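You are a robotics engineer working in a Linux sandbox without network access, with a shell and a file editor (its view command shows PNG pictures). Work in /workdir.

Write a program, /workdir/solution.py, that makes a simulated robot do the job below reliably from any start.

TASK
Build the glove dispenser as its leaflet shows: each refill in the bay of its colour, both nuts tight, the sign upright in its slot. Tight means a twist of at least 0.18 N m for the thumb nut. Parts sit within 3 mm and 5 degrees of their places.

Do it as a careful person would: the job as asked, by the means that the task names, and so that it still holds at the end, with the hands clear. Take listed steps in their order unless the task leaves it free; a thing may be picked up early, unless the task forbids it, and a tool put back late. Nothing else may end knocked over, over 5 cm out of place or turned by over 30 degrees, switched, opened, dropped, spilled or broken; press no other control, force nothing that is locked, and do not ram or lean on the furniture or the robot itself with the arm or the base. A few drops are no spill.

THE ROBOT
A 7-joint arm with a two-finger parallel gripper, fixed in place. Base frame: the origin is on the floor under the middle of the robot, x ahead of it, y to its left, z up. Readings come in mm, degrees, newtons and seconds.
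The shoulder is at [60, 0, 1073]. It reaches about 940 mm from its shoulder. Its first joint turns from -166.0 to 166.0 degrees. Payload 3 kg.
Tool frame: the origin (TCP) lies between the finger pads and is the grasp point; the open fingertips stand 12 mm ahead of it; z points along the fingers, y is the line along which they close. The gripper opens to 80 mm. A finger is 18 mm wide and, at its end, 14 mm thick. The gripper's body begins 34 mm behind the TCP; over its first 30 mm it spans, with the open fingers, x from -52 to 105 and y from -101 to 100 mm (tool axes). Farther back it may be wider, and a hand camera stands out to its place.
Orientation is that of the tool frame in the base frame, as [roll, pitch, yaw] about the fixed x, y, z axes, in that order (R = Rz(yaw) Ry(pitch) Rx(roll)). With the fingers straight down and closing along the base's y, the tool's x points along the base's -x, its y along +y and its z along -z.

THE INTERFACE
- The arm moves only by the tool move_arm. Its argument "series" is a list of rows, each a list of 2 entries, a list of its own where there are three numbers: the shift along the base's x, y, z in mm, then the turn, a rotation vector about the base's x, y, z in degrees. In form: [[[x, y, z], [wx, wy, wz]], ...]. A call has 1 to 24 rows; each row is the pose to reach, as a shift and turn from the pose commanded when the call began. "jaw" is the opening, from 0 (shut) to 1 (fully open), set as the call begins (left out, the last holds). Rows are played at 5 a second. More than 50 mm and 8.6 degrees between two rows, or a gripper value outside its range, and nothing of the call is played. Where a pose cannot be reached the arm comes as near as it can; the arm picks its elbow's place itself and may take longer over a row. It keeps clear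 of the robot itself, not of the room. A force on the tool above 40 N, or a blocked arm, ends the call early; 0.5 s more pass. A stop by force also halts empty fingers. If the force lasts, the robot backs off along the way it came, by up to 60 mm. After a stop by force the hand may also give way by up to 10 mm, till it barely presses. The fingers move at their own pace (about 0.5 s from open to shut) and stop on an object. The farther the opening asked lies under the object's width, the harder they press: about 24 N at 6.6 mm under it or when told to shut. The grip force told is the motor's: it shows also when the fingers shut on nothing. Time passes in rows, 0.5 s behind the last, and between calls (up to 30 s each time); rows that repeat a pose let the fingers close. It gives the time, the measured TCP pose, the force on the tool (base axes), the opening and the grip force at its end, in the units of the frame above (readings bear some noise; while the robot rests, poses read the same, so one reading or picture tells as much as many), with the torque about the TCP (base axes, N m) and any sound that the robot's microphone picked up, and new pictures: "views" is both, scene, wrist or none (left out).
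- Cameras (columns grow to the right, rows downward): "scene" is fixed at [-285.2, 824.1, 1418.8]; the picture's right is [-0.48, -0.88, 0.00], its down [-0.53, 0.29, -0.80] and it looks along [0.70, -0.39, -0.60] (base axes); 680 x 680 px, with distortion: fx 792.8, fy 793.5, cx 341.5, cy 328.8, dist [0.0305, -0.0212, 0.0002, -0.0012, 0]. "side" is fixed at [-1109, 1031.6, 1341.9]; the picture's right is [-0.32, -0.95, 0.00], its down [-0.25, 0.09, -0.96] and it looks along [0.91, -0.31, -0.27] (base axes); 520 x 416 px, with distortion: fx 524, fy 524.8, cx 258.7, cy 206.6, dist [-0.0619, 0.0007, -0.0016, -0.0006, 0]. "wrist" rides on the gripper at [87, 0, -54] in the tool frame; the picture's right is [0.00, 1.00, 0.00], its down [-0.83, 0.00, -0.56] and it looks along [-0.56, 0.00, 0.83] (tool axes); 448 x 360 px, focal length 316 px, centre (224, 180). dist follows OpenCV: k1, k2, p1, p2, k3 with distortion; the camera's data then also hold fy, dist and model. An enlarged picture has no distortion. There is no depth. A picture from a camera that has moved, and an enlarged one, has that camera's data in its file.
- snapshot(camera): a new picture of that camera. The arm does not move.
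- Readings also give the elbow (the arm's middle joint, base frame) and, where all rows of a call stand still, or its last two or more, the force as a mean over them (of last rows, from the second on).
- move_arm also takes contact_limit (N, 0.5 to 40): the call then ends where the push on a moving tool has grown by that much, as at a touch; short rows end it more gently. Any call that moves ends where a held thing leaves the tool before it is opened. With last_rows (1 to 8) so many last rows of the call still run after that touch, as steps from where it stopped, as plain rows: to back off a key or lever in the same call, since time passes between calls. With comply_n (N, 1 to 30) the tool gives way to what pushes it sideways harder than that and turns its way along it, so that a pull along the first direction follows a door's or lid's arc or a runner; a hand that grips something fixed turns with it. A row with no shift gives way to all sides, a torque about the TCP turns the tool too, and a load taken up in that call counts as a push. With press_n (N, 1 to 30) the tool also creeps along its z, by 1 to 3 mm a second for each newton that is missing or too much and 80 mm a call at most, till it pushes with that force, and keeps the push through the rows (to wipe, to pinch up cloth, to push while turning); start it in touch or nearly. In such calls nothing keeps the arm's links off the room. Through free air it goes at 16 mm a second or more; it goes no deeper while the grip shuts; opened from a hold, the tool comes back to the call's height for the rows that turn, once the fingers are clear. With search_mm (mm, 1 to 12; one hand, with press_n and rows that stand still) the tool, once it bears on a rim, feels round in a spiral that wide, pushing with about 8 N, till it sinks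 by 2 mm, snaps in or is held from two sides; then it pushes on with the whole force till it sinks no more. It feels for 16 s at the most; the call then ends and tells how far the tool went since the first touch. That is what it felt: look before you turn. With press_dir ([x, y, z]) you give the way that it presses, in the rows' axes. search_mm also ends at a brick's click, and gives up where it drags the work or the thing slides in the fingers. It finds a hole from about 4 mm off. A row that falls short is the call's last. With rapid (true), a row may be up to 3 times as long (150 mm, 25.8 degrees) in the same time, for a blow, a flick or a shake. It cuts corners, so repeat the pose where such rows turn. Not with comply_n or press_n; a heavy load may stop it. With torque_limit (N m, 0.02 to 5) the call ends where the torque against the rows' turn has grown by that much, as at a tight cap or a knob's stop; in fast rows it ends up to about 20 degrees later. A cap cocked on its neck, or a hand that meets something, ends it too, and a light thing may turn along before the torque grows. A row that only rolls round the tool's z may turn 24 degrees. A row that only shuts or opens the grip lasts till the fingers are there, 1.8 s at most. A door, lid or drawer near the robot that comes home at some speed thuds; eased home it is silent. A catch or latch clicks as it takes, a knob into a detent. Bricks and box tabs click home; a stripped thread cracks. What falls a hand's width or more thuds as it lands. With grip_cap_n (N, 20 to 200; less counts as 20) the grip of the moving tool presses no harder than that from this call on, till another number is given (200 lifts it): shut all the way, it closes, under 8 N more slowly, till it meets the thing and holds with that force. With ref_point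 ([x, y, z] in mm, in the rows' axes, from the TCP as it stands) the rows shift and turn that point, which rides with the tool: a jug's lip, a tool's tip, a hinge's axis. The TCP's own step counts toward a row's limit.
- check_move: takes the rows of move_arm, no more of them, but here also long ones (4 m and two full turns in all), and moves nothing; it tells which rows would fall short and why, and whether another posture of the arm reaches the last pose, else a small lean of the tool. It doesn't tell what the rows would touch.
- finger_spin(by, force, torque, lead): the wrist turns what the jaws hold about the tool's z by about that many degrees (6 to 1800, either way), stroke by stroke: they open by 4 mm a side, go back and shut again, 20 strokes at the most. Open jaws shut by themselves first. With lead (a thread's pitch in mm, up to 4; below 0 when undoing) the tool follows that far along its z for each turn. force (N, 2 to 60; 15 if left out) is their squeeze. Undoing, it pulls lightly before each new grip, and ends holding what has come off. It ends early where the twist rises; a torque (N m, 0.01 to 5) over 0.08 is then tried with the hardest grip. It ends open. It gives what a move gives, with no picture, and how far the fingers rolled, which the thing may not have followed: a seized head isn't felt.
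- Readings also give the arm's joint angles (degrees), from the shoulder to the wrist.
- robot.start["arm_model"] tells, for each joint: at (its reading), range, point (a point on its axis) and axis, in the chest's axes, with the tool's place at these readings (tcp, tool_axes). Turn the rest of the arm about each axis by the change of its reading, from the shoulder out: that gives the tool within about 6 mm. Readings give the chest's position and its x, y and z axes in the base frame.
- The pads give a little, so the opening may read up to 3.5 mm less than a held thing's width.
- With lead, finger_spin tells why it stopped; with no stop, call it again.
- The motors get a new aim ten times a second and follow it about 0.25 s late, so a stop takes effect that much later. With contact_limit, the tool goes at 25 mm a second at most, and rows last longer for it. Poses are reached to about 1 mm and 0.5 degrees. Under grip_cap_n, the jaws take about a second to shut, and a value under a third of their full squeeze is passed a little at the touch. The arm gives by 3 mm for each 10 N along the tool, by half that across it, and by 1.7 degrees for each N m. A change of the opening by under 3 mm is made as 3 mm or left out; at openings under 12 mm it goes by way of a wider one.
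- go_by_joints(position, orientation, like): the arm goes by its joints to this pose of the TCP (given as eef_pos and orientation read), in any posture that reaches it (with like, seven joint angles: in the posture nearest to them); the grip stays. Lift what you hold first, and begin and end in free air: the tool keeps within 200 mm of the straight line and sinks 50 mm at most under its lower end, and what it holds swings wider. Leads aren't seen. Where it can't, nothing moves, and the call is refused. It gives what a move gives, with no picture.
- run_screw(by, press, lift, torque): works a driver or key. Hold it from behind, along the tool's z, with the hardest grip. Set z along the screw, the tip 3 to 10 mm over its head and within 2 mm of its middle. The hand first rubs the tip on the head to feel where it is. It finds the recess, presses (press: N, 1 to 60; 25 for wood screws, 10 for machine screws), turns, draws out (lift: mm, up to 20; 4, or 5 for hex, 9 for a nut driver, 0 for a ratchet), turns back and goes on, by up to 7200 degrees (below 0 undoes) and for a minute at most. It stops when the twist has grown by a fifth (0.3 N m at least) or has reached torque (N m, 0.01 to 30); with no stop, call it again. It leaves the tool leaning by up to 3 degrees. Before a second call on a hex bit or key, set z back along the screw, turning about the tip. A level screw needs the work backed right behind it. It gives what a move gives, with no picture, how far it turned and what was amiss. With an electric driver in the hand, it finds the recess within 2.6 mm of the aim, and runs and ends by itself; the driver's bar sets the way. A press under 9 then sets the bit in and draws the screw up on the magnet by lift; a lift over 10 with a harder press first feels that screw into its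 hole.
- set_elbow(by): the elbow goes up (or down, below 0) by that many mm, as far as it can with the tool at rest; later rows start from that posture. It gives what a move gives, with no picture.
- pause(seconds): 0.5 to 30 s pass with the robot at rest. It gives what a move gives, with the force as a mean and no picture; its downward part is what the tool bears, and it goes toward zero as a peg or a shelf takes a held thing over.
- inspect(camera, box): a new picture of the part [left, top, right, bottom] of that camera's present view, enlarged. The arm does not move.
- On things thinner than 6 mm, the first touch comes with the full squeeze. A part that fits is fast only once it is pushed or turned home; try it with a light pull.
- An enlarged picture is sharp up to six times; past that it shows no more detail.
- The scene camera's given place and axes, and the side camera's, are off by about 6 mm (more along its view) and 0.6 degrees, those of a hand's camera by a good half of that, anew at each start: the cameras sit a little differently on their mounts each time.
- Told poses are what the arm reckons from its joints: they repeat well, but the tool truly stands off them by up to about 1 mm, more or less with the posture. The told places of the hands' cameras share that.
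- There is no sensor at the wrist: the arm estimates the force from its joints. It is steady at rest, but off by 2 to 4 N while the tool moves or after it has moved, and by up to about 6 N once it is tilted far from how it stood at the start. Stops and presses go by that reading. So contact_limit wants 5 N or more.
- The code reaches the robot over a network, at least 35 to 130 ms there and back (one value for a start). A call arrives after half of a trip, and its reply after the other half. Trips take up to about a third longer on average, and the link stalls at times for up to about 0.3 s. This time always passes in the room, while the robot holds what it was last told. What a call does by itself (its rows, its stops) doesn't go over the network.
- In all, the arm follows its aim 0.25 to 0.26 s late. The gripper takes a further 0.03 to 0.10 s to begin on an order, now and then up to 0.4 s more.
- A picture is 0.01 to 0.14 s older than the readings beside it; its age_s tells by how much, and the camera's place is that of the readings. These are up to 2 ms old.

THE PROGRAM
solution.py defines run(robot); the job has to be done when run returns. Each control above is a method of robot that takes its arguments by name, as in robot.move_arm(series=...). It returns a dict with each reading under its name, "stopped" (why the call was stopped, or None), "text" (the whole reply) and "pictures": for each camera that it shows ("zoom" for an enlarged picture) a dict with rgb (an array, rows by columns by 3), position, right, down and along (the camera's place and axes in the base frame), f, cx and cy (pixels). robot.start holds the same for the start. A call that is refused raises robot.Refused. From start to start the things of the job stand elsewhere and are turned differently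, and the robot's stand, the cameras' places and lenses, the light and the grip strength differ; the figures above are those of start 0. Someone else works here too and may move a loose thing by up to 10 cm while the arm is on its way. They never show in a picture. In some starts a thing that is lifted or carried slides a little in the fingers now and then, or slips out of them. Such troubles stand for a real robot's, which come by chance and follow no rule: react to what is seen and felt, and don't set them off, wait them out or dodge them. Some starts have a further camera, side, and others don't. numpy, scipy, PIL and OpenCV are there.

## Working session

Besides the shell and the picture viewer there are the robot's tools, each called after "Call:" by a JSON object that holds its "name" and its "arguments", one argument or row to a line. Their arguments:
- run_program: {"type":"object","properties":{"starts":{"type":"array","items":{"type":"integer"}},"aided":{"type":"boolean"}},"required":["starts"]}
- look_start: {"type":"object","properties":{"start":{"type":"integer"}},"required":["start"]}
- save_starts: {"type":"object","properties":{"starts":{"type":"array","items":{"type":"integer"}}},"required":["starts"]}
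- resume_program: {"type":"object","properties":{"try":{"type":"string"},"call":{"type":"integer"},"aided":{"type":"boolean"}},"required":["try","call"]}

Start 0 reads:
time_s: 0.0
eef_pos: [-10.7, 453.4, 1042.6]
orientation: [179.9, 0.2, 179.9]
contact_force: [0.0, 0.0, 0.0]
wrist_torque: [0.0, 0.0, 0.0]
finger_gap: 79.9
finger_force: 0.1
joint angles: [51.4, -19.1, 45.6, 137.5, 15.9, 57.1, 86.6]
elbow: [-16.9, -1.9, 1390.2]
chest position: [-0.1, -0.1, 1072.8]
chest axes: [[1.0, 0.0, 0.0], [0.0, 1.0, 0.0], [0.0, 0.0, 1.0]]
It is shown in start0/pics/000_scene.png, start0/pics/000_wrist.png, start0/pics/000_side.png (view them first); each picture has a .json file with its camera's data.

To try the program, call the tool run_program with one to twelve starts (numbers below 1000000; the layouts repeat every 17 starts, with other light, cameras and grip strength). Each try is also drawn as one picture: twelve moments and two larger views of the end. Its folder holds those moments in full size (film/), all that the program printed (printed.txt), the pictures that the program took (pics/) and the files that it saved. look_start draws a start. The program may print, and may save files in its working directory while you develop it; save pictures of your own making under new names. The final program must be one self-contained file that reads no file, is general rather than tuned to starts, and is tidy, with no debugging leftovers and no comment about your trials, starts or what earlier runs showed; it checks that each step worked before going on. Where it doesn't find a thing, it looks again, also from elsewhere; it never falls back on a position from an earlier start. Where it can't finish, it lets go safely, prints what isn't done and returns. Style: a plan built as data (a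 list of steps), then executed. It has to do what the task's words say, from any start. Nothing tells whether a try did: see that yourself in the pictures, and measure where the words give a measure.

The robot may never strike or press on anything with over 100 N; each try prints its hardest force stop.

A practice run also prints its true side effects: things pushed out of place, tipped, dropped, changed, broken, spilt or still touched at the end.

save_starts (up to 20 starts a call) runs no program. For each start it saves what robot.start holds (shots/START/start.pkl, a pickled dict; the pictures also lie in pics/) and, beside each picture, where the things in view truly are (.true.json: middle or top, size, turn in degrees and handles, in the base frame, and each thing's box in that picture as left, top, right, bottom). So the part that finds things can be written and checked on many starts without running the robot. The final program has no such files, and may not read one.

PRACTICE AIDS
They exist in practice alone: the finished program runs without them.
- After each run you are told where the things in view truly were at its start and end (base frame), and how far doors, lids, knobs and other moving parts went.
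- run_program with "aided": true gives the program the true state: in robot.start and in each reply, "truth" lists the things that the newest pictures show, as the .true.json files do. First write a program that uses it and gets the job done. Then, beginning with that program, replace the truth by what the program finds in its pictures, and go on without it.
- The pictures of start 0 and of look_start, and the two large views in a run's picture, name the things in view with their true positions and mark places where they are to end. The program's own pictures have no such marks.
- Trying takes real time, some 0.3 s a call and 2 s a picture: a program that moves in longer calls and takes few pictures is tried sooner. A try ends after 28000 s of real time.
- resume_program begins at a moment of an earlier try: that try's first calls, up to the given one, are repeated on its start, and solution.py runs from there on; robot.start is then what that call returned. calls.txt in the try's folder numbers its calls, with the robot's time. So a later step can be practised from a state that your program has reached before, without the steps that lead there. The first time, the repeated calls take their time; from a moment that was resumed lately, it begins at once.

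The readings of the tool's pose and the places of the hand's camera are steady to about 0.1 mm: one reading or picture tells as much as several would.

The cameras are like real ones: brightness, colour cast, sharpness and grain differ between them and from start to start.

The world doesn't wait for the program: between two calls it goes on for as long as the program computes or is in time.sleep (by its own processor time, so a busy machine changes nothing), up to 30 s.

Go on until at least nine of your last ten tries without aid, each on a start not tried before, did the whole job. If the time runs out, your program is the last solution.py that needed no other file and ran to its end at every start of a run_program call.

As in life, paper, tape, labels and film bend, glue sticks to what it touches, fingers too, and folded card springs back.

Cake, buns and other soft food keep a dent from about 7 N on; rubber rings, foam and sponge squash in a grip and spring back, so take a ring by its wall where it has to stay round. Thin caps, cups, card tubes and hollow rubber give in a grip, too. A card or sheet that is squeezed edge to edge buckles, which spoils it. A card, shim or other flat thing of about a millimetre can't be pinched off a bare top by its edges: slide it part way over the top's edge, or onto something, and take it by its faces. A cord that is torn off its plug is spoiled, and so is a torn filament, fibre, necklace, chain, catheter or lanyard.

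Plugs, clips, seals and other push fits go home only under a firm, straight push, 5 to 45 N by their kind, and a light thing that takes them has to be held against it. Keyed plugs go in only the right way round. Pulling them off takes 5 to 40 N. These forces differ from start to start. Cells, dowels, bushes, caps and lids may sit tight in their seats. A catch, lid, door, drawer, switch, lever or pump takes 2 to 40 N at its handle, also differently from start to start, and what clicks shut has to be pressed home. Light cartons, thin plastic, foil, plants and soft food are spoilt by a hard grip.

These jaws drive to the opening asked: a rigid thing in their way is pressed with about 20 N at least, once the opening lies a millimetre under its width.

```bash
cd /workdir; ls -laR . | head -50; nproc; free -g; python3 -V; pip list 2>/dev/null | head -50
```

```text
.:
total 16
drwxr-xr-x  4 agent agent 4096 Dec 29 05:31 .
drwxr-xr-x 22 root  root  4096 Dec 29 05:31 ..
drwxr-xr-x  2 agent agent 4096 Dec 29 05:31 pics
drwxr-xr-x  3 agent agent 4096 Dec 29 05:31 start0

./pics:
total 8
drwxr-xr-x 2 agent agent 4096 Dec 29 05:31 .
drwxr-xr-x 4 agent agent 4096 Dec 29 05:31 ..

./start0:
total 12
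drwxr-xr-x 3 agent agent 4096 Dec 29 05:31 .
drwxr-xr-x 4 agent agent 4096 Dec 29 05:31 ..
drwxr-xr-x 2 agent agent 4096 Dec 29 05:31 pics

./start0/pics:
total 1116
drwxr-xr-x 2 agent agent   4096 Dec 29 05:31 .
drwxr-xr-x 3 agent agent   4096 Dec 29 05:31 ..
-rw-r--r-- 1 agent agent    276 Jan  1  1970 000_scene.json
-rw-r--r-- 1 agent agent 595368 Jan  1  1970 000_scene.png
-rw-r--r-- 1 agent agent    280 Jan  1  1970 000_side.json
-rw-r--r-- 1 agent agent 266130 Jan  1  1970 000_side.png
-rw-r--r-- 1 agent agent    189 Jan  1  1970 000_wrist.json
-rw-r--r-- 1 agent agent 257076 Jan  1  1970 000_wrist.png
2
               total        used        free      shared  buff/cache   available
Mem:               3           0           3           0           0           3
Swap:              0           0           0
Python 3.13.15
```

View /workdir/start0/pics/000_scene.png

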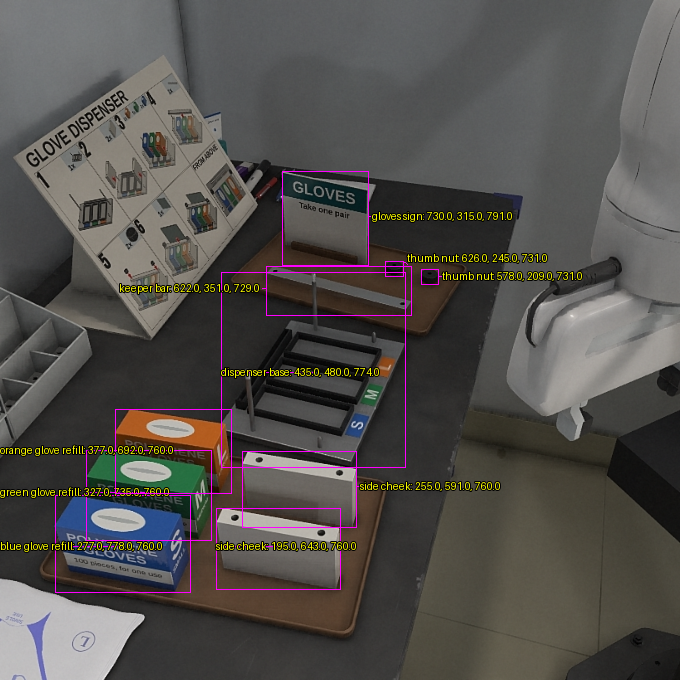

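View /workdir/start0/pics/000_wrist.png

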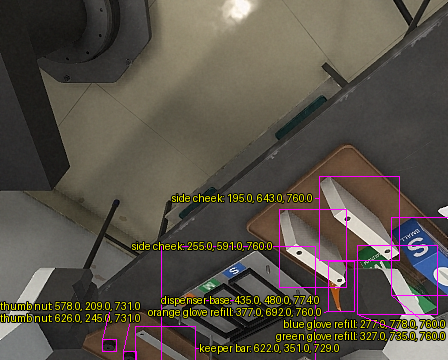

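View /workdir/start0/pics/000_side.png

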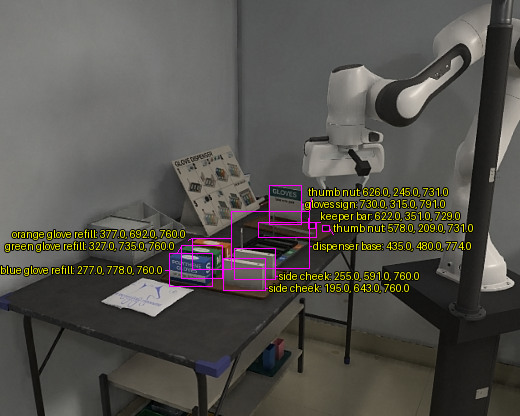

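Call:
{"name": "save_starts", "arguments": {
  "starts": [0,1,2,3,4,5,6,7,8,9,10,11,12,13,14,15,16]
}}

```text
shots/0: start.pkl, pics/000_scene.true.json, pics/000_wrist.true.json, pics/000_side.true.json
shots/1: start.pkl, pics/000_scene.true.json, pics/000_wrist.true.json, pics/000_side.true.json
shots/2: start.pkl, pics/000_scene.true.json, pics/000_wrist.true.json, pics/000_side.true.json
shots/3: start.pkl, pics/000_scene.true.json, pics/000_wrist.true.json, pics/000_side.true.json
shots/4: start.pkl, pics/000_scene.true.json, pics/000_wrist.true.json, pics/000_side.true.json
shots/5: start.pkl, pics/000_scene.true.json, pics/000_wrist.true.json, pics/000_side.true.json
shots/6: start.pkl, pics/000_scene.true.json, pics/000_wrist.true.json, pics/000_side.true.json
shots/7: start.pkl, pics/000_scene.true.json, pics/000_wrist.true.json, pics/000_side.true.json
shots/8: start.pkl, pics/000_scene.true.json, pics/000_wrist.true.json, pics/000_side.true.json
shots/9: start.pkl, pics/000_scene.true.json, pics/000_wrist.true.json, pics/000_side.true.json
shots/10: start.pkl, pics/000_scene.true.json, pics/000_wrist.true.json, pics/000_side.true.json
shots/11: start.pkl, pics/000_scene.true.json, pics/000_wrist.true.json, pics/000_side.true.json
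shots/12: start.pkl, pics/000_scene.true.json, pics/000_wrist.true.json, pics/000_side.true.json
shots/13: start.pkl, pics/000_scene.true.json, pics/000_wrist.true.json, pics/000_side.true.json
shots/14: start.pkl, pics/000_scene.true.json, pics/000_wrist.true.json, pics/000_side.true.json
shots/15: start.pkl, pics/000_scene.true.json, pics/000_wrist.true.json, pics/000_side.true.json
shots/16: start.pkl, pics/000_scene.true.json, pics/000_wrist.true.json, pics/000_side.true.json
```

```bash
cd /workdir; cat start0/pics/*.json; python3 -c "
import numpy, scipy, cv2, PIL; print(numpy.__version__, scipy.__version__, cv2.__version__, PIL.__version__)
try:
    import matplotlib; print('mpl')
except Exception as e: print(e)
import pkgutil; print([m.name for m in pkgutil.iter_modules() if 'site-packages' in str(m.module_finder)])
"; which gcc g++ cc
```

```text
{"position": [-285.2, 824.1, 1418.8], "right": [-0.481, -0.8767, 0.0], "down": [-0.5251, 0.2881, -0.8008], "along": [0.7021, -0.3852, -0.5989], "f": 792.8, "cx": 341.5, "cy": 328.8, "fy": 793.5, "dist": [0.0305, -0.0212, 0.0002, -0.0012, 0], "model": "radial", "age_s": 0.121}{"position": [-1109.0, 1031.6, 1341.9], "right": [-0.3178, -0.9482, 0.0], "down": [-0.2545, 0.0853, -0.9633], "along": [0.9134, -0.3061, -0.2684], "f": 524.0, "cx": 258.7, "cy": 206.6, "fy": 524.8, "dist": [-0.0619, 0.0007, -0.0016, -0.0006, 0], "model": "radial", "age_s": 0.132}{"position": [-97.7, 454.8, 1096.4], "right": [0.0, 1.0, 0.002], "down": [0.8247, -0.0011, 0.5657], "along": [0.5657, 0.0017, -0.8247], "f": 316.1, "cx": 224.0, "cy": 180.0, "age_s": 0.131}2.3.5 1.16.1 4.12.0 12.3.0
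No module named 'matplotlib'
['OpenGL', 'PIL', 'absl', 'etils', 'fsspec', 'glfw', 'importlib_resources', 'mujoco', 'numpy', 'scipy', 'typing_extensions', 'zipp']which: no gcc in (/usr/local/sbin:/usr/local/bin:/usr/sbin:/usr/bin:/sbin:/bin)
which: no g++ in (/usr/local/sbin:/usr/local/bin:/usr/sbin:/usr/bin:/sbin:/bin)
which: no cc in (/usr/local/sbin:/usr/local/bin:/usr/sbin:/usr/bin:/sbin:/bin)
```

```bash
cd /workdir; ls shots/0 shots/0/pics; cat shots/0/pics/000_scene.true.json; echo; python3 -c "
import pickle
d=pickle.load(open('shots/0/start.pkl','rb'))
for k,v in d.items():
    if k=='pictures':
        for c,p in v.items():
            print(c,{a:(b if a!='rgb' else b.shape) for a,b in p.items()})
    else: print(k,':',v)
"
```

```text
shots/0:
pics
start.pkl

shots/0/pics:
000_scene.json
000_scene.png
000_scene.true.json
000_side.json
000_side.png
000_side.true.json
000_wrist.json
000_wrist.png
000_wrist.true.json
{"time_s": 0.0, "things": [{"name": "dispenser base", "centre": [435.0, 480.0, 774.0], "size": [240.0, 174.0, 108.0], "yaw": -47.0, "tilt": 0, "foot_top_z": [720.0, 828.0], "box": [221, 272, 405, 467]}, {"name": "side cheek", "centre": [195.0, 643.0, 760.0], "size": [18.0, 120.0, 73.0], "yaw": -41.0, "tilt": 0, "foot_top_z": [724.0, 797.0], "box": [216, 508, 340, 589]}, {"name": "side cheek", "centre": [255.0, 591.0, 760.0], "size": [18.0, 120.0, 73.0], "yaw": -41.0, "tilt": 0, "foot_top_z": [724.0, 797.0], "box": [242, 451, 356, 527]}, {"name": "blue glove refill", "centre": [277.0, 778.0, 760.0], "size": [40.0, 116.0, 72.0], "yaw": -41.0, "tilt": 0, "foot_top_z": [724.0, 796.0], "box": [55, 495, 190, 592]}, {"name": "green glove refill", "centre": [327.0, 735.0, 760.0], "size": [40.0, 116.0, 72.0], "yaw": -41.0, "tilt": 0, "foot_top_z": [724.0, 796.0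], "box": [86, 450, 211, 540]}, {"name": "orange glove refill", "centre": [377.0, 692.0, 760.0], "size": [40.0, 116.0, 72.0], "yaw": -41.0, "tilt": 0, "foot_top_z": [724.0, 796.0], "box": [115, 409, 231, 493]}, {"name": "keeper bar", "centre": [622.0, 351.0, 729.0], "size": [238.0, 24.0, 10.0], "yaw": 37.0, "tilt": 0, "foot_top_z": [724.0, 734.0], "box": [266, 266, 411, 315]}, {"name": "gloves sign", "centre": [730.0, 315.0, 791.0], "size": [150.0, 4.0, 135.0], "yaw": 37.0, "tilt": 0, "foot_top_z": [724.0, 859.0], "box": [282, 171, 368, 265]}, {"name": "thumb nut", "centre": [626.0, 245.0, 731.0], "size": [26.0, 26.0, 15.0], "yaw": -53.0, "tilt": 0, "foot_top_z": [724.0, 739.0], "box": [385, 261, 403, 276]}, {"name": "thumb nut", "centre": [578.0, 209.0, 731.0], "size": [26.0, 26.0, 15.0], "yaw": -53.0, "tilt": 0, "foot_top_z": [724.0, 739.0], "box": [421, 269, 438, 284]}]}
stopped : None
text : time_s: 0.0
eef_pos: [-10.7, 453.4, 1042.6]
orientation: [179.9, 0.2, 179.9]
contact_force: [0.0, 0.0, 0.0]
wrist_torque: [0.0, 0.0, 0.0]
finger_gap: 79.9
finger_force: 0.1
joint angles: [51.4, -19.1, 45.6, 137.5, 15.9, 57.1, 86.6]
elbow: [-16.9, -1.9, 1390.2]
chest position: [-0.1, -0.1, 1072.8]
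chest axes: [[1.0, 0.0, 0.0], [0.0, 1.0, 0.0], [0.0, 0.0, 1.0]]
time_s : 0.0
eef_pos : [-10.7, 453.4, 1042.6]
orientation : [179.9, 0.2, 179.9]
contact_force : [0.0, 0.0, 0.0]
wrist_torque : [0.0, 0.0, 0.0]
finger_gap : 79.9
finger_force : 0.1
joint angles : [51.4, -19.1, 45.6, 137.5, 15.9, 57.1, 86.6]
elbow : [-16.9, -1.9, 1390.2]
chest position : [-0.1, -0.1, 1072.8]
chest axes : [[1.0, 0.0, 0.0], [0.0, 1.0, 0.0], [0.0, 0.0, 1.0]]
scene {'position': array([-285.2,  824.1, 1418.8]), 'right': array([-0.481 , -0.8767,  0.    ]), 'down': array([-0.5251,  0.2881, -0.8008]), 'along': array([ 0.7021, -0.3852, -0.5989]), 'f': 792.8, 'cx': 341.5, 'cy': 328.8, 'fy': 793.5, 'dist': array([ 0.0305, -0.0212,  0.0002, -0.0012,  0.    ]), 'model': 'radial', 'age_s': 0.121, 'rgb': (680, 680, 3)}
wrist {'position': array([ -97.7,  454.8, 1096.4]), 'right': array([0.   , 1.   , 0.002]), 'down': array([ 0.8247, -0.0011,  0.5657]), 'along': array([ 0.5657,  0.0017, -0.8247]), 'f': 316.1, 'cx': 224.0, 'cy': 180.0, 'age_s': 0.131, 'rgb': (360, 448, 3)}
side {'position': array([-1109. ,  1031.6,  1341.9]), 'right': array([-0.3178, -0.9482,  0.    ]), 'down': array([-0.2545,  0.0853, -0.9633]), 'along': array([ 0.9134, -0.3061, -0.2684]), 'f': 524.0, 'cx': 258.7, 'cy': 206.6, 'fy': 524.8, 'dist': array([-0.0619,  0.0007, -0.0016, -0.0006,  0.    ]), 'model': 'radial', 'age_s': 0.132, 'rgb': (416, 520, 3)}
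arm_model : {'at': [51.39, -19.13, 45.57, 137.47, 15.94, 57.08, 86.61], 'range': [[-164.0, 164.0], [-99.0, 99.0], [-164.0, 164.0], [6.0, 174.0], [-164.0, 164.0], [-33.0, 179.0], [-209.0, 119.0]], 'point': [[60.0, 0.0, 0.0], [60.0, 0.0, 0.0], [-4.6, -80.9, 298.5], [-16.6, -1.5, 317.5], [-16.7, 365.0, 176.3], [-16.7, 365.0, 176.3], [-11.1, 453.1, 69.5]], 'axis': [[0.0, 0.0, 1.0], [-0.7814, 0.624, 0.0], [-0.2045, -0.2561, 0.9448], [-0.968, -0.0904, -0.2341], [0.0525, 0.8393, -0.5412], [-0.9982, 0.0602, -0.0033], [0.0035, 0.0025, -1.0]], 'slides': [False, False, False, False, False, False, False], 'tcp': [-10.7, 453.3, -30.5], 'tool_axes': [[-1.0, 0.001, -0.0035], [0.001, 1.0, 0.0025], [0.0035, 0.0025, -1.0]]}
```

```bash
cd /workdir; mkdir -p dev v; cat > dev/mont.py <<'E'
import sys, cv2, numpy as np
def mont(ims, cols, size=None, labels=None):
    out=[]
    for i,im in enumerate(ims):
        if size: im=cv2.resize(im,size,interpolation=cv2.INTER_AREA if im.shape[1]>size[0] else cv2.INTER_CUBIC)
        im=im.copy()
        if labels: cv2.putText(im,str(labels[i]),(4,16),0,0.55,(0,255,255),2)
        out.append(im)
    h=max(i.shape[0] for i in out); w=max(i.shape[1] for i in out)
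    rows=(len(out)+cols-1)//cols
    M=np.zeros((rows*h,cols*w,3),np.uint8)
    for i,im in enumerate(out):
        M[(i//cols)*h:(i//cols)*h+im.shape[0],(i%cols)*w:(i%cols)*w+im.shape[1]]=im
    return M
if __name__=='__main__':
    out,cols=sys.argv[1],int(sys.argv[2]); fs=sys.argv[3:]
    cv2.imwrite(out,mont([cv2.imread(f) for f in fs],cols,labels=[f.split('/')[-1][:-4] for f in fs]))
E
python3 -c "
import sys; sys.path.insert(0,'dev')
from mont import *
for k,rng in enumerate([range(0,6),range(6,12),range(12,17)]):
    cv2.imwrite(f'v/all{k}.png',mont([cv2.imread(f'shots/{i}/pics/000_scene.png') for i in rng],3,labels=list(rng)))
"
```

```text
(no output)
```

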